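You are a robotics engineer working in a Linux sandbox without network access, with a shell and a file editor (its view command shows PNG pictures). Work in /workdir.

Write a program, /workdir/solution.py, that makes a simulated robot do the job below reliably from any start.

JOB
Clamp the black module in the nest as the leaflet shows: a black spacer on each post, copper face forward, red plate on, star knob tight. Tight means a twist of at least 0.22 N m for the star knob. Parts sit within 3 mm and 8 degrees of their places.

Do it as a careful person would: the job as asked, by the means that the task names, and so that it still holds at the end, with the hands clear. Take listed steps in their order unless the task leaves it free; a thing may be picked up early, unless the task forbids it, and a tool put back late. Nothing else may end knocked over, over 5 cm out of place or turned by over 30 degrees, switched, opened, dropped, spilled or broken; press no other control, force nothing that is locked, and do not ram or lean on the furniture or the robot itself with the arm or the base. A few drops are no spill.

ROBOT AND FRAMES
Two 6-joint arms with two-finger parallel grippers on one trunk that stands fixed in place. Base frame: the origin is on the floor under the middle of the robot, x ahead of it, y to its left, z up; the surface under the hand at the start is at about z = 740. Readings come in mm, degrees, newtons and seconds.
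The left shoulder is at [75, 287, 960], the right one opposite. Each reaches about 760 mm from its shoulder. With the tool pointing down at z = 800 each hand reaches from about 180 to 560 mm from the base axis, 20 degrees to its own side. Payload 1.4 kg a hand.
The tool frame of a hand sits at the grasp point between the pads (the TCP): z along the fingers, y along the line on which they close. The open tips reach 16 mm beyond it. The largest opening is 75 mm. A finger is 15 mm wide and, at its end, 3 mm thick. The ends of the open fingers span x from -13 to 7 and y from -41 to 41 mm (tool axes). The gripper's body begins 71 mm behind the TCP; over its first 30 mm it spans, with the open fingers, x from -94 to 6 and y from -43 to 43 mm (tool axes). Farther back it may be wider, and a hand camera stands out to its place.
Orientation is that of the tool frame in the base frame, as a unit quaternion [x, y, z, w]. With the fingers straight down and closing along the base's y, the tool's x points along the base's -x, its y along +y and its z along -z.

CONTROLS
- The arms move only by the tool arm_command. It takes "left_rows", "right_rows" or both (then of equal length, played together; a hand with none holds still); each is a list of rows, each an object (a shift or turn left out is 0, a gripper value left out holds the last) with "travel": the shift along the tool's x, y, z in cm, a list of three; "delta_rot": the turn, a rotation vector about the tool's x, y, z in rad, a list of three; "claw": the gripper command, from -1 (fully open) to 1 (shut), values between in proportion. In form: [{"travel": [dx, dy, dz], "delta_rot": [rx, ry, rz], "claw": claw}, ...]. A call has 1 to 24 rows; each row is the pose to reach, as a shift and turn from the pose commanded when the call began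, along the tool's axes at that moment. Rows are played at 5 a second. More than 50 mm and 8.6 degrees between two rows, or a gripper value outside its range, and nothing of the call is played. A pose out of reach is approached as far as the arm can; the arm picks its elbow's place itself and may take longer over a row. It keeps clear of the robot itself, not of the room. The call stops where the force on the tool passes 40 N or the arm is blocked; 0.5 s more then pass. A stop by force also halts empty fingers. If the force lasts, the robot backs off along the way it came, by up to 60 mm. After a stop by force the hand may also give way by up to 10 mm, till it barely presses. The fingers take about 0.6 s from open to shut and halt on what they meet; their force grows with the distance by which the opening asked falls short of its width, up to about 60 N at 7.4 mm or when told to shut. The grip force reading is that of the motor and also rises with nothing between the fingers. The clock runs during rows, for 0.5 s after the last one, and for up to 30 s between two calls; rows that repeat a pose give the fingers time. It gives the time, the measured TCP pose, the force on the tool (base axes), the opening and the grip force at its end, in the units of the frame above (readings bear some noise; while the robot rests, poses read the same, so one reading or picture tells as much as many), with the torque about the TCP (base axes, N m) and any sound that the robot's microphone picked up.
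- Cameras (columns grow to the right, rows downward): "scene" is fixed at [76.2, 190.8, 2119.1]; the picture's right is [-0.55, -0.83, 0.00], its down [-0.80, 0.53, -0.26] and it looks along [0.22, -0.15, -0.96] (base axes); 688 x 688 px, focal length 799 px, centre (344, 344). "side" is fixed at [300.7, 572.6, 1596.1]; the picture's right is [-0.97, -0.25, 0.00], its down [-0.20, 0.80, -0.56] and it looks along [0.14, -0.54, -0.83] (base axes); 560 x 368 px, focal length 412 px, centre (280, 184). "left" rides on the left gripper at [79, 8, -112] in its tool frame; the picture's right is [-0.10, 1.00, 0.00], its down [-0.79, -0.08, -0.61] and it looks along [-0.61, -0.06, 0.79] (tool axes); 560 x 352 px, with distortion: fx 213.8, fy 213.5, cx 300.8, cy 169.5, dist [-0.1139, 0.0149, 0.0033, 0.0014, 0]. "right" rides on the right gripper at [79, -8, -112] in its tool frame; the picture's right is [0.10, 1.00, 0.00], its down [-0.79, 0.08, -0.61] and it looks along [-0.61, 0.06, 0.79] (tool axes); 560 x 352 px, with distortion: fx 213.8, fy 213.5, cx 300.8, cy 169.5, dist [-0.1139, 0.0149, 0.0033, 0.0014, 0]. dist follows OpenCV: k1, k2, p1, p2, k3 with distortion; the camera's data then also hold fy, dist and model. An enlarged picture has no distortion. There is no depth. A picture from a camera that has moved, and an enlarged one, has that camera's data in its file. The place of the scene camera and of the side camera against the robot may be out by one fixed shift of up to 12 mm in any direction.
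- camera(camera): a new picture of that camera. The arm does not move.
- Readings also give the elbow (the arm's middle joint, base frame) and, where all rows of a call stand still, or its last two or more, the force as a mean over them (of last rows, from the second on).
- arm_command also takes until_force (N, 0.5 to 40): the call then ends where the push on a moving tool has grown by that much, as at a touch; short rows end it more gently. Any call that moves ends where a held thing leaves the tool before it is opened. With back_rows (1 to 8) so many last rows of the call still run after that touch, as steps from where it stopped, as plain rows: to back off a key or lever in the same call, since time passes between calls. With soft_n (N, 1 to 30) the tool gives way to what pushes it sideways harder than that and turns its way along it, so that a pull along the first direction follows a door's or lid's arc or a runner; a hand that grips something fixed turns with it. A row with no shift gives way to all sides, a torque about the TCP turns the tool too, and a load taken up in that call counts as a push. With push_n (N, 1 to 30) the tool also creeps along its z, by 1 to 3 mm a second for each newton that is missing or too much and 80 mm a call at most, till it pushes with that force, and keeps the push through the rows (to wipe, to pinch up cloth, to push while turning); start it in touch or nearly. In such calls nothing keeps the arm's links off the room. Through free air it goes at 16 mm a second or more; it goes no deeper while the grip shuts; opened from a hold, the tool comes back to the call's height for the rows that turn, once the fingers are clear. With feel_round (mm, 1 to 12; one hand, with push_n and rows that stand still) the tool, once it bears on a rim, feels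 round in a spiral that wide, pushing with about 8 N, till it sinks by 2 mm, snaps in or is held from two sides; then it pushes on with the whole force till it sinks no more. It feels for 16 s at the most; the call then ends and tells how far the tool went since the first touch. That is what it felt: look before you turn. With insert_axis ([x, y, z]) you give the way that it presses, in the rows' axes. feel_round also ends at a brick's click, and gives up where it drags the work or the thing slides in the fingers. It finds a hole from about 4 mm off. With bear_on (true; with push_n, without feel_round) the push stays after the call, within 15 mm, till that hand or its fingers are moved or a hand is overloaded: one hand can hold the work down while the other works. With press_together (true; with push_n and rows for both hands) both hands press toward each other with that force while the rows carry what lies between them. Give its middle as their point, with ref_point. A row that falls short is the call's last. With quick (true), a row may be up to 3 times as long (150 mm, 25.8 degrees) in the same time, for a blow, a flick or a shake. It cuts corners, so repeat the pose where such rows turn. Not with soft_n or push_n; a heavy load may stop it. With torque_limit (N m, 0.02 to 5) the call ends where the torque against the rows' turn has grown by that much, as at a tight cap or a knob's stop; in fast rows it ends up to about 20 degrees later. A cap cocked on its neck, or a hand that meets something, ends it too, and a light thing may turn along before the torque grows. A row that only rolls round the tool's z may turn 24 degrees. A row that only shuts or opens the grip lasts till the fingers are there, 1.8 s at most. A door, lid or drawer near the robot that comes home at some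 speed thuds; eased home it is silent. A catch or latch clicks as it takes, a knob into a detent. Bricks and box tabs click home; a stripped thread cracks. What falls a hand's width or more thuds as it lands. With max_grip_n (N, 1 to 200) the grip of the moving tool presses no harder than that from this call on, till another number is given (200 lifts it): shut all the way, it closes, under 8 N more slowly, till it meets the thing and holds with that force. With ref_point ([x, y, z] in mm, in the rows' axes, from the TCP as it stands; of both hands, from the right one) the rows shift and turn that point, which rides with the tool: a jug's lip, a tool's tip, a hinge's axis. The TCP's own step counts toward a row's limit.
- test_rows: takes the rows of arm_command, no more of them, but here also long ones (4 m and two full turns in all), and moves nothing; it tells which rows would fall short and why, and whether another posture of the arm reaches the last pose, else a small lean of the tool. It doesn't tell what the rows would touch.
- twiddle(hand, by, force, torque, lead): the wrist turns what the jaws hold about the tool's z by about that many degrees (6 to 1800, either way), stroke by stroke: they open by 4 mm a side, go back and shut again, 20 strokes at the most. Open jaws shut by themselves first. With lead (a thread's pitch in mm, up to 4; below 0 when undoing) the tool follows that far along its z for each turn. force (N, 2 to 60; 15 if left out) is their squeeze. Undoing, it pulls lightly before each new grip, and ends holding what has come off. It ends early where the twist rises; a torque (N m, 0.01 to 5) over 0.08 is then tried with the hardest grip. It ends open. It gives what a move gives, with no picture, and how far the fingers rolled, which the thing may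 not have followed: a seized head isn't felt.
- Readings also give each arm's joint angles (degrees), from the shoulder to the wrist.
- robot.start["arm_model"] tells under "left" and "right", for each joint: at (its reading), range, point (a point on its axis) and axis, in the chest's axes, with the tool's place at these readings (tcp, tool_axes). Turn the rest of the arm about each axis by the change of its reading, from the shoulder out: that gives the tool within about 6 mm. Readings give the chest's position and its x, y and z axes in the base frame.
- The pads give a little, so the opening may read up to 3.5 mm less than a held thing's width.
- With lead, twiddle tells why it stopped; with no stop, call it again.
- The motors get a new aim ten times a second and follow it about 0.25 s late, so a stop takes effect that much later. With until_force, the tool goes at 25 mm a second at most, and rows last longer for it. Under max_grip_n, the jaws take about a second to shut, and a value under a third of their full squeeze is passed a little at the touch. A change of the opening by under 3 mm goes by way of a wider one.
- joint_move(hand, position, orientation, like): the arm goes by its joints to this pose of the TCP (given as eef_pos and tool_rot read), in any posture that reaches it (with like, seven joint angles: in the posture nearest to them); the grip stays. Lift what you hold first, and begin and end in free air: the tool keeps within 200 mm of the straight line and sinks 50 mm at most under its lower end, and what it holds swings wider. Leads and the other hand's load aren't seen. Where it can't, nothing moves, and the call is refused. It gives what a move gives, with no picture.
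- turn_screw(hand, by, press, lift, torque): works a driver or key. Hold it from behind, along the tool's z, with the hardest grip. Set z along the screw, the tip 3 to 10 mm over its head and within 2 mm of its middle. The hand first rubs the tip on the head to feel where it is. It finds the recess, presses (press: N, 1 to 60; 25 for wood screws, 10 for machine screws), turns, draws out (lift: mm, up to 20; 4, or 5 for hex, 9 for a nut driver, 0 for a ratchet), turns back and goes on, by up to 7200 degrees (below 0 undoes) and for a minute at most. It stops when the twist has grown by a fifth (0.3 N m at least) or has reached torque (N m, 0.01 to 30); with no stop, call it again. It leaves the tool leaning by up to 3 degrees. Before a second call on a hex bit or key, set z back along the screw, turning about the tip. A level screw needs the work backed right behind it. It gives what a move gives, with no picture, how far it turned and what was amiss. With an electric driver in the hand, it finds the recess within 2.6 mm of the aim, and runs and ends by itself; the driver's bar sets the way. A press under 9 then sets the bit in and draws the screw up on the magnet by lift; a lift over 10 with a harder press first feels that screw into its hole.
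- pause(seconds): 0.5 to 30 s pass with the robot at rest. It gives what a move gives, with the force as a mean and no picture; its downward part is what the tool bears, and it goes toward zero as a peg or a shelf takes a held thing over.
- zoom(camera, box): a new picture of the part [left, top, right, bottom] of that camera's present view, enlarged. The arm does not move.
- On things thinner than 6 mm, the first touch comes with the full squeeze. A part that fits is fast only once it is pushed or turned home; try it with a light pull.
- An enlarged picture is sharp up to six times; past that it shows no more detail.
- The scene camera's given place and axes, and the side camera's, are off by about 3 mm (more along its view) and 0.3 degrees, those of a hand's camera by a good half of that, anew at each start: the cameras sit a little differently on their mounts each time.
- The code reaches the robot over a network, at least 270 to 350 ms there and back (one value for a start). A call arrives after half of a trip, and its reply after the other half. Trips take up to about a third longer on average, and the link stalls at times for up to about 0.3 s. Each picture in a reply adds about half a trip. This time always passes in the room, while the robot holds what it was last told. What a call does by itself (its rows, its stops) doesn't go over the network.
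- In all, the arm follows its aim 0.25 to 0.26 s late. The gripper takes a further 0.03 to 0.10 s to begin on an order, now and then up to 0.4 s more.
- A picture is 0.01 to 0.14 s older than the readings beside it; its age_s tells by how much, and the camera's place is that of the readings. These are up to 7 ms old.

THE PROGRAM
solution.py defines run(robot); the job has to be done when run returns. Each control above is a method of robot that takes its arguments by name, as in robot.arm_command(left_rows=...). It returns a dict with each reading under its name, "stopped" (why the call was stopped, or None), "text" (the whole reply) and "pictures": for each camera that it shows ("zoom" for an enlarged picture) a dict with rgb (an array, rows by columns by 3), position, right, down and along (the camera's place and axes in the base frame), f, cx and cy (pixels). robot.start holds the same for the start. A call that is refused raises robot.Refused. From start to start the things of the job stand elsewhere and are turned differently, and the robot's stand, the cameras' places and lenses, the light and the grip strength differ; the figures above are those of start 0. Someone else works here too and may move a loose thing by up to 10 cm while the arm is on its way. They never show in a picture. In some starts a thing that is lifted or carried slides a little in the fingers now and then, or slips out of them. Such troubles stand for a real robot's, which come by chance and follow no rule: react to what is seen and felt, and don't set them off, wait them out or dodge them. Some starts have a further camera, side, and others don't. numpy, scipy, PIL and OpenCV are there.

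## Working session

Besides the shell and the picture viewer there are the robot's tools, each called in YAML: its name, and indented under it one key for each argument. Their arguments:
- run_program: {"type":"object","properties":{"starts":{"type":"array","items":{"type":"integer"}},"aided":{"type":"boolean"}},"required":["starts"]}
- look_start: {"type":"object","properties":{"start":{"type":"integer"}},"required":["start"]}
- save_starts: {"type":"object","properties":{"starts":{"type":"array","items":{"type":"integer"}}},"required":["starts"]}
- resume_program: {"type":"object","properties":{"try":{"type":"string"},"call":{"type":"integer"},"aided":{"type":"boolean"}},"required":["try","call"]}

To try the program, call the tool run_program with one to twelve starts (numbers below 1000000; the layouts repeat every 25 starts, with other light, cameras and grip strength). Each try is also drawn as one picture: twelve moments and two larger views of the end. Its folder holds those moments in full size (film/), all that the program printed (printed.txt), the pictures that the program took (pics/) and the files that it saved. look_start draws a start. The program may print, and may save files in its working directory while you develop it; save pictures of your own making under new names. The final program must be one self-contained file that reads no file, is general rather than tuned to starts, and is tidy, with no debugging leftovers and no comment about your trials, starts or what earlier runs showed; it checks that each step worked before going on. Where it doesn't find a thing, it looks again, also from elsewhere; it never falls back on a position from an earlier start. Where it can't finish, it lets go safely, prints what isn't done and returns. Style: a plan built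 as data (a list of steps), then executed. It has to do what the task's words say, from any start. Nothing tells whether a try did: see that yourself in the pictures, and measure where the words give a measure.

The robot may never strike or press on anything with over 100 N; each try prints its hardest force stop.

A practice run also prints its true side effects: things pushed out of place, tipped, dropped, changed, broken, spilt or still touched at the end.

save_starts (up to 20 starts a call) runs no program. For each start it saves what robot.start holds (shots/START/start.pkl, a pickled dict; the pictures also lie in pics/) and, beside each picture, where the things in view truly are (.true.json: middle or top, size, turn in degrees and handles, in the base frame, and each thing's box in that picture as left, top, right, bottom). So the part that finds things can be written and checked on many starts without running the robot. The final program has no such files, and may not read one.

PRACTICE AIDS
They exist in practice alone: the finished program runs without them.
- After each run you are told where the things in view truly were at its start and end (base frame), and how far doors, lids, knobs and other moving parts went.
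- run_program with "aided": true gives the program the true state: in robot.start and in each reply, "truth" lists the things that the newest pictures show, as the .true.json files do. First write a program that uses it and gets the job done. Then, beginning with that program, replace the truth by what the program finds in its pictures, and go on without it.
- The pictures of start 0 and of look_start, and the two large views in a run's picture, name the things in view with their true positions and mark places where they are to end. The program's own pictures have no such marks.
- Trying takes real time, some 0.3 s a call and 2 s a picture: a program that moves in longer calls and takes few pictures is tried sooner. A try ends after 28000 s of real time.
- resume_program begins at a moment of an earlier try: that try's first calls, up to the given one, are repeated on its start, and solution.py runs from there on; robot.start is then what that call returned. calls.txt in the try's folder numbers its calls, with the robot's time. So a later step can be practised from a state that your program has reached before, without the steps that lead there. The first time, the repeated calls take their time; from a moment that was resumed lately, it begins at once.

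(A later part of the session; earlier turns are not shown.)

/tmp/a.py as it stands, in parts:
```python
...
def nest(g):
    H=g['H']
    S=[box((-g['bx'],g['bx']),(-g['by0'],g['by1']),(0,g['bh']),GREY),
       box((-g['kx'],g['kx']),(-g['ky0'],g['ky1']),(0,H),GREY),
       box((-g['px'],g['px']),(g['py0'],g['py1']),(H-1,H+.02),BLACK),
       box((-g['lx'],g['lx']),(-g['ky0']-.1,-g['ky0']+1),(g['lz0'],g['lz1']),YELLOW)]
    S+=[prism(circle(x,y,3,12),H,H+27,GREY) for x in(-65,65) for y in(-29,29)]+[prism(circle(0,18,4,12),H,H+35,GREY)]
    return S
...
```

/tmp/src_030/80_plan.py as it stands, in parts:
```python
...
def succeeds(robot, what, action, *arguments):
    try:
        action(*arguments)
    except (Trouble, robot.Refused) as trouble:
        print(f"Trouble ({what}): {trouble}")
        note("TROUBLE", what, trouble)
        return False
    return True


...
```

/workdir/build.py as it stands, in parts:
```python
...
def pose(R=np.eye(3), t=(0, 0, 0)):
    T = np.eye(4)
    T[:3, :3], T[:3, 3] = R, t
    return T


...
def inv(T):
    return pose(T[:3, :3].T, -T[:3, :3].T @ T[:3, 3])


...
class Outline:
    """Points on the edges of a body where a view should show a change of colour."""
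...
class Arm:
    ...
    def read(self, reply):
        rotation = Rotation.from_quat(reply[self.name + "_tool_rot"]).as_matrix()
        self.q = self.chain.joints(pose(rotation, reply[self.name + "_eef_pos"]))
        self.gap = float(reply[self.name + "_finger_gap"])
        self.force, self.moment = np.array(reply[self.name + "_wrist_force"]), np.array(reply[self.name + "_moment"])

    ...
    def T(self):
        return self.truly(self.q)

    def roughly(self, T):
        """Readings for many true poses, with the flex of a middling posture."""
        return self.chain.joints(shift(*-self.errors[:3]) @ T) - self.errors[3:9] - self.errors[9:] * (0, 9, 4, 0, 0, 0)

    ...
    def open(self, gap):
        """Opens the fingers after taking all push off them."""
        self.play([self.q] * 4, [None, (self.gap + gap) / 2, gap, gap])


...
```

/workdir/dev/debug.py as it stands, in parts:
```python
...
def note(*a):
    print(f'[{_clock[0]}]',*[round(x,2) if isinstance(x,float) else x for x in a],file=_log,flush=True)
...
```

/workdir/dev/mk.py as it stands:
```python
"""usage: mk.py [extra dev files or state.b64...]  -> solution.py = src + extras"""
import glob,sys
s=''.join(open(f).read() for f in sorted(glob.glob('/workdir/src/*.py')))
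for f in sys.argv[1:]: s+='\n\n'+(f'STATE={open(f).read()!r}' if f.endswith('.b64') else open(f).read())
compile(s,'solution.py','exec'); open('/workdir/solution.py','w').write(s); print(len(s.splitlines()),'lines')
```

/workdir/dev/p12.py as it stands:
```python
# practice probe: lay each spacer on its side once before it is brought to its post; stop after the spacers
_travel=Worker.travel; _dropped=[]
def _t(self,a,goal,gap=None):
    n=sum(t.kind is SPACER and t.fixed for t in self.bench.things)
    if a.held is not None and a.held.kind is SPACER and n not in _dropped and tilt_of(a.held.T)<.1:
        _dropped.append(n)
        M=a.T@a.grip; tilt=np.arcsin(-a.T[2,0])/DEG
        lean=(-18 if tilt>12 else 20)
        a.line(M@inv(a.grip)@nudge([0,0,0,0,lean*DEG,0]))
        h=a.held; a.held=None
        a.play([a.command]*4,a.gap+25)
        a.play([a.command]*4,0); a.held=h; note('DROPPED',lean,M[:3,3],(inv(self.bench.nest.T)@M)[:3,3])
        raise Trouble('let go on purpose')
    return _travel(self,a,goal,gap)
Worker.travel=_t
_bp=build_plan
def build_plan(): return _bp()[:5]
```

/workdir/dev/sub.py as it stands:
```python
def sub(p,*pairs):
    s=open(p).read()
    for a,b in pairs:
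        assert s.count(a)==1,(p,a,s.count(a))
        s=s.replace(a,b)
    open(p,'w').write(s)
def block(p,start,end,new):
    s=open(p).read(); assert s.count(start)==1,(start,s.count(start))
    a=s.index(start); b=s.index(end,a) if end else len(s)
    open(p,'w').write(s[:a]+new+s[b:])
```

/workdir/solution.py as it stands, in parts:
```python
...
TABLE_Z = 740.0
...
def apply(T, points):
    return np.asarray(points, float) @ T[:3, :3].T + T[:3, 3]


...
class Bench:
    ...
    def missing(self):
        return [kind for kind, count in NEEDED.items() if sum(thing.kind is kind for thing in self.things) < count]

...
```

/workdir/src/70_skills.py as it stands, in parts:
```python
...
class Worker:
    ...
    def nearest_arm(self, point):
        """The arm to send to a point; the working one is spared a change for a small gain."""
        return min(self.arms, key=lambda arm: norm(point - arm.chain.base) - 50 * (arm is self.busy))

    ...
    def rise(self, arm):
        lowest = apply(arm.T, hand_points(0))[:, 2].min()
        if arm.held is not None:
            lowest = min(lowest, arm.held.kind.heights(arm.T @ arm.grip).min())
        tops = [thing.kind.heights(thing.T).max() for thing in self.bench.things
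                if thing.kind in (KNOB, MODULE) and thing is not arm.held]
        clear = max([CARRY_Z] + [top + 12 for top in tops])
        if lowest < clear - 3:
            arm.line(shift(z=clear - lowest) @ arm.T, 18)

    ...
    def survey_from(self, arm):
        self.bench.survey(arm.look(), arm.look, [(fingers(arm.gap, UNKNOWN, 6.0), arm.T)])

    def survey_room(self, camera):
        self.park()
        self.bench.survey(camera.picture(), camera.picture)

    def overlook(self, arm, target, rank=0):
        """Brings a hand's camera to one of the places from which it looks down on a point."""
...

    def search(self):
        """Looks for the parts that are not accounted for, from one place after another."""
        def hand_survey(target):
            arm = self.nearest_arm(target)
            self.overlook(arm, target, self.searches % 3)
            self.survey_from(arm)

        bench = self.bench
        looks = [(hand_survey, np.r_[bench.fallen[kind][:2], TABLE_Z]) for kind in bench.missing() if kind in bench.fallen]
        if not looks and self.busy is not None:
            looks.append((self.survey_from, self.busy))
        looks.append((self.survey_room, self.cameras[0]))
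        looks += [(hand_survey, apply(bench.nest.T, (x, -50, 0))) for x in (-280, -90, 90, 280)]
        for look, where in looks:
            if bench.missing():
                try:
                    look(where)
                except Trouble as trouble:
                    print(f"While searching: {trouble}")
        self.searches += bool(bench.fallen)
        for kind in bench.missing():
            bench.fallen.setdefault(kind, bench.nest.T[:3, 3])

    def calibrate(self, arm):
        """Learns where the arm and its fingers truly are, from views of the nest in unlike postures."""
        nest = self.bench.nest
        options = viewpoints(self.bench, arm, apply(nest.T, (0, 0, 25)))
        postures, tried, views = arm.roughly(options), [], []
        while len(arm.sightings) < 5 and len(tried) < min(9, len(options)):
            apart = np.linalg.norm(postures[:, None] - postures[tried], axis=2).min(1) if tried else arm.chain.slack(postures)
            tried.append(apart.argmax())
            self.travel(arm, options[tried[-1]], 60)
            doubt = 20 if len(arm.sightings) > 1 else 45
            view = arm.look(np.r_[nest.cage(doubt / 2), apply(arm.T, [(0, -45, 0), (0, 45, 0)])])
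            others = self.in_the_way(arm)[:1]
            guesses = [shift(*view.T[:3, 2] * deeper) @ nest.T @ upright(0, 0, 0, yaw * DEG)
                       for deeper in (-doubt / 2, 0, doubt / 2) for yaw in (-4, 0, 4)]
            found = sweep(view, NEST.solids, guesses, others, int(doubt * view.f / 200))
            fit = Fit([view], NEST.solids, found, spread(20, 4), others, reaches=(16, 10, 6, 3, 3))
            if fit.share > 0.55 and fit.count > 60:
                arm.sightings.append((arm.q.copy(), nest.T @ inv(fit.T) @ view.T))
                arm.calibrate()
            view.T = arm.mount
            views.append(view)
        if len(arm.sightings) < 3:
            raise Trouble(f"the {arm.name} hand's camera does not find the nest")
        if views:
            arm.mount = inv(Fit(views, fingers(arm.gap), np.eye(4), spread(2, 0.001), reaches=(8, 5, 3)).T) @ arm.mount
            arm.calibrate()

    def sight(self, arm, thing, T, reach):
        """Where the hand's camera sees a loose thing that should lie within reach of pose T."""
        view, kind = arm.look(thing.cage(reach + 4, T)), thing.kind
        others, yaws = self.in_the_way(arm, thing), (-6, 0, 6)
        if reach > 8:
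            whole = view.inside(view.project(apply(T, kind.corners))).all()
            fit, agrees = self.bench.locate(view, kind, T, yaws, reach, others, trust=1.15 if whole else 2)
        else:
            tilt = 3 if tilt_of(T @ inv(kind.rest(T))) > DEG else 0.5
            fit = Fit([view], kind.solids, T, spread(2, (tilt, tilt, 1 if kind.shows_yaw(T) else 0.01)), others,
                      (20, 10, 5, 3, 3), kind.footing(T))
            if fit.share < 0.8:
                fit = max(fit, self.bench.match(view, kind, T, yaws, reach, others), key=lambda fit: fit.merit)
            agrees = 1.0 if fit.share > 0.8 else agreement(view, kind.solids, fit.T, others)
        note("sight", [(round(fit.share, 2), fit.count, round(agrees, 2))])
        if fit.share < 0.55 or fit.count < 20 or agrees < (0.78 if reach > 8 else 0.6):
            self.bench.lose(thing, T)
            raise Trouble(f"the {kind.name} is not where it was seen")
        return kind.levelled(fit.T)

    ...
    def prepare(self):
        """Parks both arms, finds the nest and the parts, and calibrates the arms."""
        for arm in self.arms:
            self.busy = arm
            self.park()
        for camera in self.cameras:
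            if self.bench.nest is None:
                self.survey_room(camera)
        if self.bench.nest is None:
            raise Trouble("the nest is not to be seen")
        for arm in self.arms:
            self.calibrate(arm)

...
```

View /tmp/m.png

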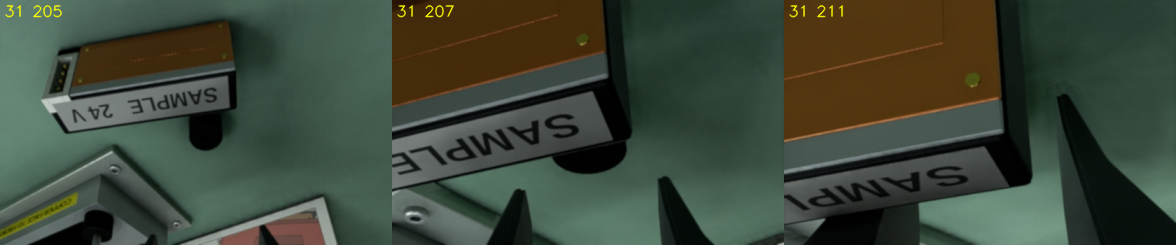

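```bash
cd /workdir && python3 dev/mk.py dev/debug.py dev/p12.py
```

```text
1712 lines
```

run_program:
  starts: [134,135,136,137]

```text
start 134: the program ran to its end; ended at 620 s after 321 calls; force stops 0; side effects: none; picture: runs/033_start134/film.png
truly, at the start (base frame, mm): sample module middle [364.0, 200.0, 761.0], turned -94.0 degrees; clamp plate middle [563.0, -292.0, 750.0], turned 36.0 degrees; nest spacer middle [359.0, 321.0, 748.0], turned -31.0 degrees; nest spacer middle [410.0, 174.0, 748.0], turned -47.0 degrees; nest spacer middle [370.0, 104.0, 748.0], turned -90.0 degrees; nest spacer middle [606.0, 386.0, 748.0], turned -52.0 degrees; star knob middle [421.0, -106.0, 757.0], turned 157.0 degrees; long sleeve middle [448.0, -675.0, 773.0], turned -90.0 degrees; long sleeve middle [513.0, -675.0, 773.0], turned -90.0 degrees
truly, at the end (base frame, mm): sample module middle [364.0, 200.0, 761.0], turned -94.0 degrees; clamp plate middle [563.0, -292.0, 750.0], turned 36.0 degrees; nest spacer middle [474.0, 92.0, 784.0], turned -135.0 degrees; nest spacer middle [532.0, -38.0, 784.0], turned 15.0 degrees; nest spacer middle [532.0, 92.0, 784.0], turned -91.0 degrees; nest spacer middle [474.0, -38.0, 784.0], turned 163.0 degrees; star knob middle [421.0, -106.0, 757.0], turned 157.0 degrees; nest leaflet middle [677.0, 31.0, 873.0], turned -95.0 degrees; electronic load middle [433.0, 770.0, 799.0], turned -90.0 degrees
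Trouble (put a spacer on post 1): let go on purpose
Trouble (put a spacer on post 2): let go on purpose
Trouble (put a spacer on post 2): the spacer is not where it was seen
Trouble (put a spacer on post 2): the spacer is not where it was seen
Trouble (put a spacer on post 2): the spacer is not where it was seen
Trouble (put a spacer on post 2): the spacer is not where it was seen
Trouble (put a spacer on post 3): let go on purpose
Trouble (put a spacer on post 4): let go on purpose
The module is clamped and the knob is tight.

start 135: the program ran to its end; ended at 744 s after 337 calls; force stops 0; side effects: cn spacer2 on the floor; picture: runs/033_start135/film.png
truly, at the start (base frame, mm): sample module middle [348.0, 168.0, 761.0], turned 85.0 degrees; clamp plate middle [474.0, -275.0, 750.0], turned 148.0 degrees; nest spacer middle [301.0, 63.0, 748.0], turned 14.0 degrees; nest spacer middle [540.0, 318.0, 748.0], turned -157.0 degrees; nest spacer middle [314.0, 344.0, 748.0], turned 97.0 degrees; nest spacer middle [427.0, 210.0, 748.0], turned -97.0 degrees; star knob middle [385.0, 44.0, 757.0], turned 10.0 degrees; long sleeve middle [398.0, -675.0, 773.0], turned -90.0 degrees; long sleeve middle [463.0, -675.0, 773.0], turned -90.0 degrees
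truly, at the end (base frame, mm): sample module middle [348.0, 168.0, 761.0], turned 85.0 degrees; clamp plate middle [474.0, -275.0, 750.0], turned 148.0 degrees; nest spacer middle [482.0, 92.0, 784.0], turned 41.0 degrees; nest spacer middle [424.0, 92.0, 784.0], turned 151.0 degrees; nest spacer middle [145.0, 362.0, 8.0], turned 13.0 degrees; nest spacer middle [482.0, -38.0, 784.0], turned -109.0 degrees; star knob middle [385.0, 44.0, 757.0], turned 10.0 degrees; long sleeve middle [398.0, -675.0, 773.0], turned -90.0 degrees; electronic load middle [383.0, 770.0, 799.0], turned -90.0 degrees; long sleeve middle [463.0, -675.0, 773.0], turned -90.0 degrees
Trouble (put a spacer on post 1): let go on purpose
Trouble (put a spacer on post 2): let go on purpose
Trouble (put a spacer on post 3): the left arm falls short of its aim
Trouble (put a spacer on post 3): the spacer is not where it was seen
Trouble (put a spacer on post 4): no spacer is to be seen
Trouble (put a spacer on post 4): no spacer is to be seen
Trouble (put a spacer on post 4): no spacer is to be seen
Trouble (put a spacer on post 4): no spacer is to be seen
Trouble (put a spacer on post 4): no spacer is to be seen
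Trouble (put a spacer on post 4): no spacer is to be seen
Not done: put a spacer on post 4

start 136: the program ran to its end; ended at 492 s after 244 calls; force stops 0; side effects: none; picture: runs/033_start136/film.png
truly, at the start (base frame, mm): sample module middle [346.0, 185.0, 761.0], turned 98.0 degrees; clamp plate middle [463.0, -219.0, 750.0], turned 172.0 degrees; nest spacer middle [380.0, 77.0, 748.0], turned -75.0 degrees; nest spacer middle [401.0, 128.0, 748.0], turned -120.0 degrees; nest spacer middle [475.0, 195.0, 748.0], turned -28.0 degrees; nest spacer middle [567.0, 314.0, 748.0], turned 97.0 degrees; star knob middle [383.0, -107.0, 757.0], turned 17.0 degrees; nest leaflet middle [691.0, -19.0, 873.0], turned -87.0 degrees
truly, at the end (base frame, mm): sample module middle [346.0, 185.0, 761.0], turned 98.0 degrees; clamp plate middle [463.0, -219.0, 750.0], turned 172.0 degrees; nest spacer middle [474.0, -38.0, 784.0], turned -110.0 degrees; nest spacer middle [532.0, -38.0, 784.0], turned -141.0 degrees; nest spacer middle [474.0, 92.0, 784.0], turned -48.0 degrees; nest spacer middle [532.0, 92.0, 784.0], turned 62.0 degrees; star knob middle [383.0, -107.0, 757.0], turned 17.0 degrees; nest leaflet middle [691.0, -19.0, 873.0], turned -87.0 degrees; long sleeve middle [448.0, -675.0, 773.0], turned -90.0 degrees; long sleeve middle [513.0, -675.0, 773.0], turned -90.0 degrees
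Trouble (put a spacer on post 1): let go on purpose
Trouble (put a spacer on post 2): let go on purpose
Trouble (put a spacer on post 3): let go on purpose
Trouble (put a spacer on post 4): let go on purpose
The module is clamped and the knob is tight.

start 137: the program ran to its end; ended at 613 s after 279 calls; force stops 0; side effects: none; picture: runs/033_start137/film.png
truly, at the start (base frame, mm): sample module middle [445.0, 130.0, 761.0], turned -145.0 degrees; clamp plate middle [443.0, -274.0, 750.0], turned 13.0 degrees; nest spacer middle [522.0, 97.0, 748.0], turned 27.0 degrees; nest spacer middle [374.0, 276.0, 748.0], turned -166.0 degrees; nest spacer middle [323.0, 178.0, 748.0], turned -13.0 degrees; nest spacer middle [412.0, 56.0, 748.0], turned 109.0 degrees; star knob middle [420.0, -154.0, 757.0], turned 63.0 degrees; nest leaflet middle [683.0, -39.0, 873.0], turned -91.0 degrees
truly, at the end (base frame, mm): sample module middle [445.0, 130.0, 761.0], turned -145.0 degrees; clamp plate middle [443.0, -274.0, 750.0], turned 13.0 degrees; nest spacer middle [474.0, -138.0, 784.0], turned 74.0 degrees; nest spacer middle [532.0, -8.0, 784.0], turned -53.0 degrees; nest spacer middle [532.0, -138.0, 784.0], turned -43.0 degrees; nest spacer middle [474.0, -8.0, 784.0], turned 163.0 degrees; star knob middle [420.0, -154.0, 757.0], turned 63.0 degrees; nest leaflet middle [683.0, -39.0, 873.0], turned -91.0 degrees; long sleeve middle [448.0, -775.0, 773.0], turned -90.0 degrees
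Trouble (put a spacer on post 1): let go on purpose
Trouble (put a spacer on post 2): let go on purpose
Trouble (put a spacer on post 3): let go on purpose
Trouble (put a spacer on post 4): let go on purpose
The module is clamped and the knob is tight.
```

```bash
cd /workdir && for s in 134 135 136 137; do echo == $s; grep -v " fit " runs/033_start$s/log.txt | grep "transfer\|setting\|TROUBLE\|SHORT\|sight \[(0\.[0-7]" | cut -c1-110 | awk '/transfer/{p=($0 ~ /751\./)||last; last=($0 ~ /751\./)} p||/not where|short|SHORT/' | head -24; done
```

```text
== 134
[117] TROUBLE put a spacer on post 2 the spacer is not where it was seen
[132] TROUBLE put a spacer on post 2 the spacer is not where it was seen
[144] TROUBLE put a spacer on post 2 the spacer is not where it was seen
[153] TROUBLE put a spacer on post 2 the spacer is not where it was seen
[196] transfer spacer left False 27 39.71 [371.5 332.3 751.3] [ 0. 10.  0.]
[212] setting 2 0.01 [-2.1  3.7  2.3]
[213] setting 7 -0.52 [-1.7  2.   3.3]
[215] transfer spacer left True 10 15.87 [369.1  52.5 740. ] [ 0.  0. 10.]
[228] TROUBLE put a spacer on post 3 let go on purpose
[259] transfer spacer left False 33 39.12 [598.  399.2 751.3] [ 0. 10.  0.]
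[273] setting 2 -2.11 [-1.   0.   1.7]
[274] setting 7 -2.41 [-3.8  5.5  5.1]
[276] transfer spacer right True 10 16.32 [369.1  28.5 740. ] [ 0.  0. 10.]
[291] SHORT 7.9
[293] TROUBLE put a spacer on post 4 let go on purpose
== 135
[143] SHORT 23.68
[143] TROUBLE put a spacer on post 3 the left arm falls short of its aim
[153] TROUBLE put a spacer on post 3 the spacer is not where it was seen
== 136
[183] transfer spacer left False 20 40.66 [357.7  61.3 751.3] [ 0. 10.  0.]
[198] setting 2 0.84 [-5.8  0.8 13. ]
[199] setting 7 0.35 [-12.1   0.9  23.5]
[201] transfer spacer left True 20 17.7 [367.5 296.8 740. ] [ 0.  0. 10.]
[214] TROUBLE put a spacer on post 4 let go on purpose
== 137
[159] transfer spacer right False 27 40.65 [414.6  59.8 751.3] [ 0. 10.  0.]
[174] setting 2 -0.57 [-0.3  0.7  2.4]
[175] setting 7 -1.12 [-2.7 -0.6  5.4]
[177] transfer spacer right True 20 17.41 [ 370.4 -179.7  740. ] [ 0.  0. 10.]
[206] transfer spacer left False 27 39.18 [557.8  84.6 751.3] [ 0. 10.  0.]
[222] setting 2 -3.71 [-4.9 -0.7  1.1]
[223] setting 7 -5.12 [-2.4 -0.6  2.8]
[224] setting 12 -5.72 [-3.9  0.4  5.2]
[226] transfer spacer left True 33 21.16 [374.9 227.5 740. ] [ 0.  0. 10.]
```

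```bash
cd /workdir && sed -n '/^\[9[0-9]\] DROPPED/,/^\[16[0-9]\] transfer/p;' runs/033_start134/log.txt | grep -v "STATE\|STEP" | cut -c1-110 | head -30; grep -v "STATE\|STEP" runs/033_start134/log.txt | awk '{c=substr($1,2)+0} c>=100&&c<=160' | cut -c1-110 | head -34; echo; grep -v "STATE\|STEP" runs/033_start135/log.txt | awk '{c=substr($1,2)+0} (c>=136&&c<=160)||/DROPP/' | cut -c1-130
```

```text
[97] DROPPED -18 [612.1 397.3 820.8] [-363.5  102.    80.8]
[97] TROUBLE put a spacer on post 2 let go on purpose
[109] transfer spacer left True 27 21.56 [417.2 181.  740. ] [ 0.  0. 10.]
[111]  fit 30 sight 1.0 34 [ 0.2  1.5 -1.5  0.   0.  -0. ]
[111] sight [(1.0, 34, 1.0)]
[113]  fit 31 sight 0.97 31 [0.2 1.  0.5 0.  0.1 0. ]
[113] sight [(0.97, 31, 1.0)]
[117]  fit 32 sight 0.0 0 [0. 0. 0. 0. 0. 0.]
[117]  fit 33 sight 0.0 0 [0. 0. 0. 0. 0. 0.]
[117] sight [(0.0, 0, 0.0)]
[117] TROUBLE put a spacer on post 2 the spacer is not where it was seen
[123] transfer spacer left True 27 20.79 [417.9 183.3 740. ] [ 0.  0. 10.]
[126]  fit 34 sight 1.0 35 [-0.2  0.3 -1.2 -0.   0.   0. ]
[126] sight [(1.0, 35, 1.0)]
[128]  fit 35 sight 0.89 24 [ 0.6  0.9  0.4  0.   0.  -0. ]
[128] sight [(0.89, 24, 1.0)]
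[132]  fit 36 sight 0.0 0 [0. 0. 0. 0. 0. 0.]
[132]  fit 37 sight 0.0 0 [0. 0. 0. 0. 0. 0.]
[132] sight [(0.0, 0, 0.0)]
[132] TROUBLE put a spacer on post 2 the spacer is not where it was seen
[137] transfer spacer left True 27 22.49 [417.3 181.5 740. ] [ 0.  0. 10.]
[139]  fit 38 sight 0.97 34 [ 0.1  1.5 -1.6  0.   0.   0. ]
[139] sight [(0.97, 34, 0.99)]
[141]  fit 39 sight 0.87 27 [ 1.5  0.1  0.4  0.   0.  -0. ]
[141] sight [(0.87, 27, 1.0)]
[144]  fit 40 sight 0.0 0 [0. 0. 0. 0. 0. 0.]
[144]  fit 41 sight 0.0 0 [0. 0. 0. 0. 0. 0.]
[144] sight [(0.0, 0, 0.0)]
[144] TROUBLE put a spacer on post 2 the spacer is not where it was seen
[149] transfer spacer left True 33 23.62 [416.6 184.1 740. ] [ 0.  0. 10.]
[109] transfer spacer left True 27 21.56 [417.2 181.  740. ] [ 0.  0. 10.]
[111]  fit 30 sight 1.0 34 [ 0.2  1.5 -1.5  0.   0.  -0. ]
[111] sight [(1.0, 34, 1.0)]
[113]  fit 31 sight 0.97 31 [0.2 1.  0.5 0.  0.1 0. ]
[113] sight [(0.97, 31, 1.0)]
[117]  fit 32 sight 0.0 0 [0. 0. 0. 0. 0. 0.]
[117]  fit 33 sight 0.0 0 [0. 0. 0. 0. 0. 0.]
[117] sight [(0.0, 0, 0.0)]
[117] TROUBLE put a spacer on post 2 the spacer is not where it was seen
[123] transfer spacer left True 27 20.79 [417.9 183.3 740. ] [ 0.  0. 10.]
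[126]  fit 34 sight 1.0 35 [-0.2  0.3 -1.2 -0.   0.   0. ]
[126] sight [(1.0, 35, 1.0)]
[128]  fit 35 sight 0.89 24 [ 0.6  0.9  0.4  0.   0.  -0. ]
[128] sight [(0.89, 24, 1.0)]
[132]  fit 36 sight 0.0 0 [0. 0. 0. 0. 0. 0.]
[132]  fit 37 sight 0.0 0 [0. 0. 0. 0. 0. 0.]
[132] sight [(0.0, 0, 0.0)]
[132] TROUBLE put a spacer on post 2 the spacer is not where it was seen
[137] transfer spacer left True 27 22.49 [417.3 181.5 740. ] [ 0.  0. 10.]
[139]  fit 38 sight 0.97 34 [ 0.1  1.5 -1.6  0.   0.   0. ]
[139] sight [(0.97, 34, 0.99)]
[141]  fit 39 sight 0.87 27 [ 1.5  0.1  0.4  0.   0.  -0. ]
[141] sight [(0.87, 27, 1.0)]
[144]  fit 40 sight 0.0 0 [0. 0. 0. 0. 0. 0.]
[144]  fit 41 sight 0.0 0 [0. 0. 0. 0. 0. 0.]
[144] sight [(0.0, 0, 0.0)]
[144] TROUBLE put a spacer on post 2 the spacer is not where it was seen
[149] transfer spacer left True 33 23.62 [416.6 184.1 740. ] [ 0.  0. 10.]
[151]  fit 42 sight 0.95 39 [-0.3  0.8 -1.2 -0.   0.   0. ]
[151] sight [(0.95, 39, 0.98)]
[153]  fit 43 sight 0.0 0 [0. 0. 0. 0. 0. 0.]
[153]  fit 44 sight 0.0 0 [0. 0. 0. 0. 0. 0.]
[153] sight [(0.0, 0, 0.0)]
[153] TROUBLE put a spacer on post 2 the spacer is not where it was seen

[56] DROPPED 20 [327.2 352.7 826.8] [-320.5 -135.9   86.8]
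[100] DROPPED -18 [441.1 216.6 823.8] [-184.1  -22.4   83.8]
[136]  fit 39 sight 0.98 48 [ 0.   1.3 -0.7  0.1  0.   0. ]
[136] sight [(0.98, 48, 1.0)]
[140]  fit 40 sight 0.93 63 [ 0.7  0.2  0.8  0.1 -0.  -0. ]
[140] sight [(0.93, 63, 1.0)]
[141] shut [ 0.3 -0.4 -1.3  0.   0.3  0. ] 20.3
[143] SHORT 23.68
[143] TROUBLE put a spacer on post 3 the left arm falls short of its aim
[148] setting 2 -0.72 [ 3.  -0.5  2.6]
[149] setting 7 -1.13 [-3.8 -0.4  3.4]
[151] transfer spacer left True 10 21.3 [549.2 324.5 740. ] [ 0.  0. 10.]
[153]  fit 41 sight 1.0 19 [ 0.3  0.  -0.4 -0.   0.  -0. ]
[153] sight [(1.0, 19, 0.97)]
[153] TROUBLE put a spacer on post 3 the spacer is not where it was seen
```

```bash
cd /workdir && for f in $(grep -l SHORT runs/0[123]*/log.txt); do awk -v d=$(basename $(dirname $f)) '/ STEP /{s=$3} /transfer/{t=$3" "$4" "$5" "$6" "$8" "$9} /SHORT/{print d,"step",s,$1,$3,"|",t,"| prev:",substr(p,1,28)} {p=$0}' $f; done | tail -40; grep -v "STATE\|STEP" runs/033_start135/log.txt | awk '{c=substr($1,2)+0} (c>=128&&c<=135)' | cut -c1-130; sed -n 141,147p runs/033_start135/calls.txt
```

```text
025_start63 step 1 [81] 13.67 | module right False 35 [327.6 -49.3 | prev: [77] shut [ 1.8  0.8 -0.8 -0
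027_start78 step 5 [206] 9.58 | module left False 35 [305. -90.7 | prev: [202] shut [-2.4  0.6 -0.4 -
033_start134 step 4 [291] 7.9 | spacer right True 10 [369.1 28.5 | prev: [289] shut [-0.4  0.2  0.2  
033_start135 step 3 [143] 23.68 | spacer left True 10 [546.3 326.3 | prev: [141] shut [ 0.3 -0.4 -1.3  
[128]  fit 35 sight_held 0.96 44 [-0.3 -0.4 -0.   0.   0.1  0. ]
[128] seen [ 0.   0.9 -0.4] [ 1.4 -0.8  4.3]
[131]  fit 36 sight_nest 0.97 387 [-1.8  1.8  1.5  0.3 -0.2  0.4]
[131]  fit 37 confirm 1.0 26 [-0.1  0.2 -0.  -0.   0.  -0.1]
[131] confirm [ 0.1 -0.2 -0. ] 1.0 26 0.96
[131] transfer spacer left True 10 19.91 [546.3 326.3 740. ] [ 0.  0. 10.]
[134]  fit 38 sight 1.0 24 [-0.4  0.2 -0.6  0.  -0.  -0. ]
[134] sight [(1.0, 24, 0.99)]
141 273.7 s arm_command
142 275.7 s arm_command
143 277.4 s arm_command
144 278.7 s arm_command
145 280.9 s arm_command
146 282.0 s joint_move
147 284.0 s arm_command
```

```bash
cd /workdir && python3 - <<'E'
exec(open('dev/sub.py').read())
sub('src/70_skills.py',('''should lie within reach of pose T."""''','''should lie within reach of pose T.

        A thing that was seen a moment ago and is now hidden behind another keeps its pose.
        """'''),
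('''trust=1.15 if whole else 2)
        else:
''','''trust=1.15 if whole else 2)
        elif len(Outline(view, kind.solids, T, others).points) < 24:
            return T
        else:
'''),('fit.count < 20 or','fit.count < 12 or'),
('''        if arm.held is not None:
            self.rise(arm)
            self.set_down''','''        if arm.held is not None:
            arm.failed_at.append(arm.roughly(arm.held.T @ inv(arm.first_grip)))
            self.rise(arm)
            self.set_down'''))
E
cat dev/regress.py | head -30; ls shots | tr '\n' ' '
```

```text
"""replays the first scene survey of recorded runs and compares with the saved truth of the layout"""
exec(open('/workdir/dev/lib.py').read())
NAMES={'sample module':'module','clamp plate':'plate','nest spacer':'spacer','star knob':'knob'}
runs=sorted(sum([glob.glob(f'/workdir/runs/{p}*') for p in sys.argv[2:]],[]))[int(sys.argv[1])::2]
for run in runs:
    P=[]
    for p in sorted(glob.glob(run+'/pics/*_zoom.png')):
        d=load(p)
        if d['position'][2]<1400:
            if P: break
            continue
        P.append(View(d))
    if not P: print(run,'no pics'); continue
    def closer(points):
        ok=[z for z in P if z.inside(z.project(points),-25).all()]
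        return max(ok,key=lambda z:z.f) if ok else P[0]
    b=Bench(); t0=time.time(); b.survey(P[0],closer)
    lay=int(run.split('start')[1])%25; truth={}
    for f in glob.glob(f'/workdir/shots/{lay}/pics/*.true.json'):
        for t in json.load(open(f))['things']:
            if t['name'] in NAMES: truth[tuple(t['centre'])]=t
    out=[]; used=set()
    for t in b.things[2:]:
        d,c=min((np.hypot(*(t.T[:2,3]-c[:2])),c) for c in map(np.array,truth) if NAMES[truth[tuple(c)]['name']]==t.kind.name) if any(NAMES[x['name']]==t.kind.name for x in truth.values()) else (99,None)
        if d>22: out.append(f'FALSE? {t.kind.name}{t.T[:3,3].round()}')
        elif t.kind in(MODULE,PLATE) and abs(wrap(yaw_of(t.T)-truth[tuple(c)]['yaw']*DEG))>.2: out.append(f'TURNED {t.kind.name}')
    print(run[-11:],f'{time.time()-t0:.0f}s','missing',[k.name for k in b.missing()],*out,flush=True)
0 1 10 11 12 13 14 2 3 4 5 6 7 8 9 
```

```bash
cd /workdir && for d in runs/029_start* runs/030_start*; do awk -v d=${d: -3} '/ twist /{n++; st[n]=$3; tw[n]=$6; tu[n]=$5; la[n]=$4} /STOPPED/{s=s" "$1} END{m=0; for(i=1;i<=n-4;i++) if(tw[i]>m) m=tw[i]; a=0; for(i=n-13;i<=n-4;i++) a+=tw[i]/10; printf "%s strokes %d  free: mean %.2f max %.2f  last:",d,st[n],a,m; for(i=n-2;i<=n;i++) printf " (%d/%d %.2f)",tu[i],la[i],tw[i]; print s}' $d/log.txt; done
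```

```text
100 strokes 39  free: mean 0.13 max 0.24  last: (18/20 0.41) (37/40 0.55) (55/60 0.95)
101 strokes 38  free: mean 0.12 max 0.17  last: (18/20 0.26) (37/40 0.53) (56/60 0.73)
103 strokes 38  free: mean 0.10 max 0.18  last: (37/40 0.36) (57/60 0.44) (15/20 0.85)
105 strokes 39  free: mean 0.12 max 0.20  last: (57/60 0.45) (17/20 0.42) (36/40 0.61)
106 strokes 39  free: mean 0.14 max 0.27  last: (57/60 0.39) (16/20 0.52) (34/40 0.99) [132]
107 strokes 37  free: mean 0.08 max 0.14  last: (18/20 0.26) (37/40 0.39) (56/60 0.58) [215]
108 strokes 38  free: mean 0.13 max 0.22  last: (58/60 0.38) (17/20 0.48) (36/40 0.73)
109 strokes 39  free: mean 0.13 max 0.18  last: (58/60 0.42) (17/20 0.34) (36/40 0.70)
110 strokes 37  free: mean 0.09 max 0.14  last: (58/60 0.26) (18/20 0.30) (36/40 0.58)
111 strokes 39  free: mean 0.13 max 0.22  last: (57/60 0.39) (16/20 0.53) (35/40 0.81)
112 strokes 38  free: mean 0.11 max 0.19  last: (57/60 0.28) (17/20 0.42) (36/40 0.75)
113 strokes 38  free: mean 0.12 max 0.15  last: (18/20 0.20) (37/40 0.32) (56/60 0.58) [219]
106 strokes 38  free: mean 0.14 max 0.20  last: (18/20 0.24) (37/40 0.44) (57/60 0.70)
113 strokes 38  free: mean 0.10 max 0.18  last: (58/60 0.27) (18/20 0.39) (37/40 0.62)
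114 strokes 39  free: mean 0.11 max 0.21  last: (58/60 0.28) (18/20 0.18) (36/40 0.55)
127 strokes 38  free: mean 0.10 max 0.19  last: (38/40 0.37) (57/60 0.48) (15/20 0.70)
```

```bash
cd /workdir && python3 - <<'E'
exec(open('dev/sub.py').read())
block('src/70_skills.py','    def search(self):','    def calibrate(self, arm):','''    def survey_near(self, target):
        arm = self.nearest_arm(target)
        self.overlook(arm, target, self.searches % 3)
        self.survey_from(arm)

    @staticmethod
    def look_until(found, looks):
        for look, where in looks:
            if not found():
                try:
                    look(where)
                except Trouble as trouble:
                    print(f"While searching: {trouble}")

    def search(self):
        """Looks for the parts that are not accounted for, from one place after another."""
        bench = self.bench
        looks = [(self.survey_near, np.r_[bench.fallen[kind][:2], TABLE_Z])
                 for kind in bench.missing() if kind in bench.fallen]
        if not looks and self.busy is not None:
            looks.append((self.survey_from, self.busy))
        looks.append((self.survey_room, self.cameras[0]))
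        looks += [(self.survey_near, apply(bench.nest.T, (x, -50, 0))) for x in (-280, -90, 90, 280)]
        self.look_until(lambda: not bench.missing(), looks)
        self.searches += bool(bench.fallen)
        for kind in bench.missing():
            bench.fallen.setdefault(kind, bench.nest.T[:3, 3])

''')
sub('src/70_skills.py',('''        for camera in self.cameras:
            if self.bench.nest is None:
                self.survey_room(camera)
        if self.bench.nest is None:
            raise''','''        looks = [(self.survey_room, camera) for camera in self.cameras]
        looks += [(self.survey_near, np.array([400, y, TABLE_Z])) for y in (0, 150, -150)]
        self.look_until(lambda: self.bench.nest is not None, looks)
        if self.bench.nest is None:
            self.searches += 1
            raise'''))
sub('src/80_plan.py',('except (Trouble, robot.Refused) as trouble','except (Trouble, robot.Refused, np.linalg.LinAlgError) as trouble'))
open('dev/final.py','w').write('''"""builds the clean solution.py: src without the logging lines"""
import glob,re
s=''.join(open(f).read() for f in sorted(glob.glob('/workdir/src/*.py')))
s=re.sub(r'(?m)^ *note(_step)?\\(.*\\n','',s)
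s=re.sub(r'\\n+(# -{20,} .*)\\n+',r'\\n\\n\\n\\1\\n\\n',s) if False else re.sub(r'\\n+(# -{20,} )',r'\\n\\n\\n\\1',s)
compile(s,'solution.py','exec'); open('/workdir/solution.py','w').write(s); print(len(s.splitlines()),'lines')
''')
E
cat > dev/p13.py <<'E'
# practice probe: the fixed cameras do not find the nest
_sr=Worker.survey_room
def _s(self,camera):
    if self.bench.nest is not None: _sr(self,camera)
Worker.survey_room=_s
E
python3 dev/final.py; python3 -m pyflakes solution.py 2>&1 | head; python3 -m pycodestyle --max-line-length=130 solution.py 2>&1 | head; awk 'length>120' solution.py | wc -l; awk '{if(length>m)m=length} END{print m}' solution.py; python3 dev/mk.py dev/debug.py dev/p13.py
```

```text
1629 lines
python3.13: No module named pyflakes
python3.13: No module named pycodestyle
18
131
1712 lines
```

run_program:
  starts: [138,139,159]

```text
start 138: the program ran to its end; ended at 289 s after 105 calls; force stops 0; side effects: none; picture: runs/034_start138/film.png
truly, at the start (base frame, mm): sample module middle [330.0, -59.0, 761.0], turned -132.0 degrees; clamp plate middle [540.0, -279.0, 750.0], turned 76.0 degrees; nest spacer middle [597.0, 293.0, 748.0], turned 143.0 degrees; nest spacer middle [347.0, 213.0, 748.0], turned -140.0 degrees; nest spacer middle [356.0, 151.0, 748.0], turned 127.0 degrees; nest spacer middle [307.0, 53.0, 748.0], turned -30.0 degrees; star knob middle [430.0, -209.0, 757.0], turned -124.0 degrees; electronic load middle [383.0, 770.0, 799.0], turned -90.0 degrees; nest leaflet middle [626.0, 37.0, 873.0], turned -92.0 degrees
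truly, at the end (base frame, mm): sample module middle [330.0, -59.0, 761.0], turned -132.0 degrees; clamp plate middle [540.0, -279.0, 750.0], turned 76.0 degrees; nest spacer middle [597.0, 293.0, 748.0], turned 143.0 degrees; nest spacer middle [347.0, 213.0, 748.0], turned -140.0 degrees; nest spacer middle [356.0, 151.0, 748.0], turned 127.0 degrees; nest spacer middle [307.0, 53.0, 748.0], turned -30.0 degrees; star knob middle [430.0, -209.0, 757.0], turned -124.0 degrees; long sleeve middle [398.0, -675.0, 773.0], turned -90.0 degrees; electronic load middle [383.0, 770.0, 799.0], turned -90.0 degrees; long sleeve middle [463.0, -675.0, 773.0], turned -90.0 degrees
Trouble (find the nest and calibrate the arms): the nest is not to be seen
Trouble (find the nest and calibrate the arms): the nest is not to be seen
Trouble (find the nest and calibrate the arms): the nest is not to be seen
Trouble (find the nest and calibrate the arms): the nest is not to be seen
Trouble (find the nest and calibrate the arms): the nest is not to be seen
Trouble (find the nest and calibrate the arms): the nest is not to be seen
Not done: find the nest and calibrate the arms; put a spacer on post 1; put a spacer on post 2; put a spacer on post 3; put a spacer on post 4; put the module in its pocket, copper face forward; put the red plate on; set the star knob on the stud; tighten the star knob; check the plate and take the hands clear

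start 139: the program ran to its end; ended at 290 s after 114 calls; force stops 0; side effects: none; picture: runs/034_start139/film.png
truly, at the start (base frame, mm): sample module middle [493.0, -83.0, 761.0], turned 121.0 degrees; clamp plate middle [469.0, -217.0, 750.0], turned 154.0 degrees; nest spacer middle [572.0, 398.0, 748.0], turned 91.0 degrees; nest spacer middle [429.0, 377.0, 748.0], turned -40.0 degrees; nest spacer middle [459.0, 124.0, 748.0], turned -87.0 degrees; nest spacer middle [445.0, 256.0, 748.0], turned 106.0 degrees; star knob middle [415.0, 9.0, 757.0], turned 24.0 degrees
truly, at the end (base frame, mm): sample module middle [493.0, -83.0, 761.0], turned 121.0 degrees; clamp plate middle [469.0, -217.0, 750.0], turned 154.0 degrees; nest spacer middle [572.0, 398.0, 748.0], turned 91.0 degrees; nest spacer middle [429.0, 377.0, 748.0], turned -40.0 degrees; nest spacer middle [459.0, 124.0, 748.0], turned -87.0 degrees; nest spacer middle [445.0, 256.0, 748.0], turned 106.0 degrees; star knob middle [415.0, 9.0, 757.0], turned 24.0 degrees
Trouble (find the nest and calibrate the arms): the nest is not to be seen
Trouble (find the nest and calibrate the arms): the nest is not to be seen
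Trouble (find the nest and calibrate the arms): the nest is not to be seen
Trouble (find the nest and calibrate the arms): the nest is not to be seen
Trouble (find the nest and calibrate the arms): the nest is not to be seen
Trouble (find the nest and calibrate the arms): the nest is not to be seen
Not done: find the nest and calibrate the arms; put a spacer on post 1; put a spacer on post 2; put a spacer on post 3; put a spacer on post 4; put the module in its pocket, copper face forward; put the red plate on; set the star knob on the stud; tighten the star knob; check the plate and take the hands clear

start 159: the program ran to its end; ended at 954 s after 436 calls; force stops 0; side effects: none; picture: runs/034_start159/film.png
truly, at the start (base frame, mm): sample module middle [364.0, 200.0, 761.0], turned -94.0 degrees; clamp plate middle [564.0, -292.0, 750.0], turned 36.0 degrees; nest spacer middle [359.0, 321.0, 748.0], turned -31.0 degrees; nest spacer middle [410.0, 174.0, 748.0], turned -47.0 degrees; nest spacer middle [370.0, 104.0, 748.0], turned -90.0 degrees; nest spacer middle [605.0, 387.0, 748.0], turned -52.0 degrees; star knob middle [421.0, -106.0, 757.0], turned 157.0 degrees; long sleeve middle [448.0, -675.0, 773.0], turned -90.0 degrees; long sleeve middle [513.0, -675.0, 773.0], turned -90.0 degrees
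truly, at the end (base frame, mm): sample module middle [485.0, 27.0, 771.0], turned -90.0 degrees; clamp plate middle [504.0, 27.0, 802.0], turned -90.0 degrees; nest spacer middle [532.0, 93.0, 784.0], turned -69.0 degrees; nest spacer middle [474.0, 92.0, 784.0], turned -59.0 degrees; nest spacer middle [532.0, -38.0, 784.0], turned -112.0 degrees; nest spacer middle [474.0, -38.0, 784.0], turned -102.0 degrees; star knob middle [521.0, 27.0, 815.0], turned 101.0 degrees; long sleeve middle [448.0, -675.0, 773.0], turned -90.0 degrees; electronic load middle [433.0, 770.0, 799.0], turned -90.0 degrees
Trouble (find the nest and calibrate the arms): the nest is not to be seen
The module is clamped and the knob is tight.
```

```bash
cd /workdir; ls; ls dev; ls runs | tail -30; wc -l src/* solution.py
```

```text
build.py
dev
pics
runs
shots
solution.py
src
start0
ba.py
base0.py
cam.py
debug.py
final.py
kin.py
lib.py
mk.py
mont.py
p1.py
p10.py
p11.py
p12.py
p13.py
p2.py
p3.py
p4.py
p5.py
p6.py
p7.py
p8.py
p9.py
p_survey.py
pic.py
refit_module.py
regress.py
resurvey.py
stat.py
sub.py
029_start107
029_start108
029_start109
029_start110
029_start111
029_start112
029_start113
030_start106
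030_start113
030_start114
030_start127
031_start125
031_start126
031_start128
031_start129
031_start130
031_start131
032_start126
032_start129
032_start130
032_start131
032_start132
032_start133
033_start134
033_start135
033_start136
033_start137
034_start138
034_start139
034_start159
    93 src/10_geometry.py
    72 src/20_shapes.py
   126 src/25_parts.py
   191 src/30_vision.py
   264 src/40_arm.py
   237 src/50_bench.py
   182 src/60_planner.py
   433 src/70_skills.py
    44 src/80_plan.py
  1712 solution.py
  3354 total
```

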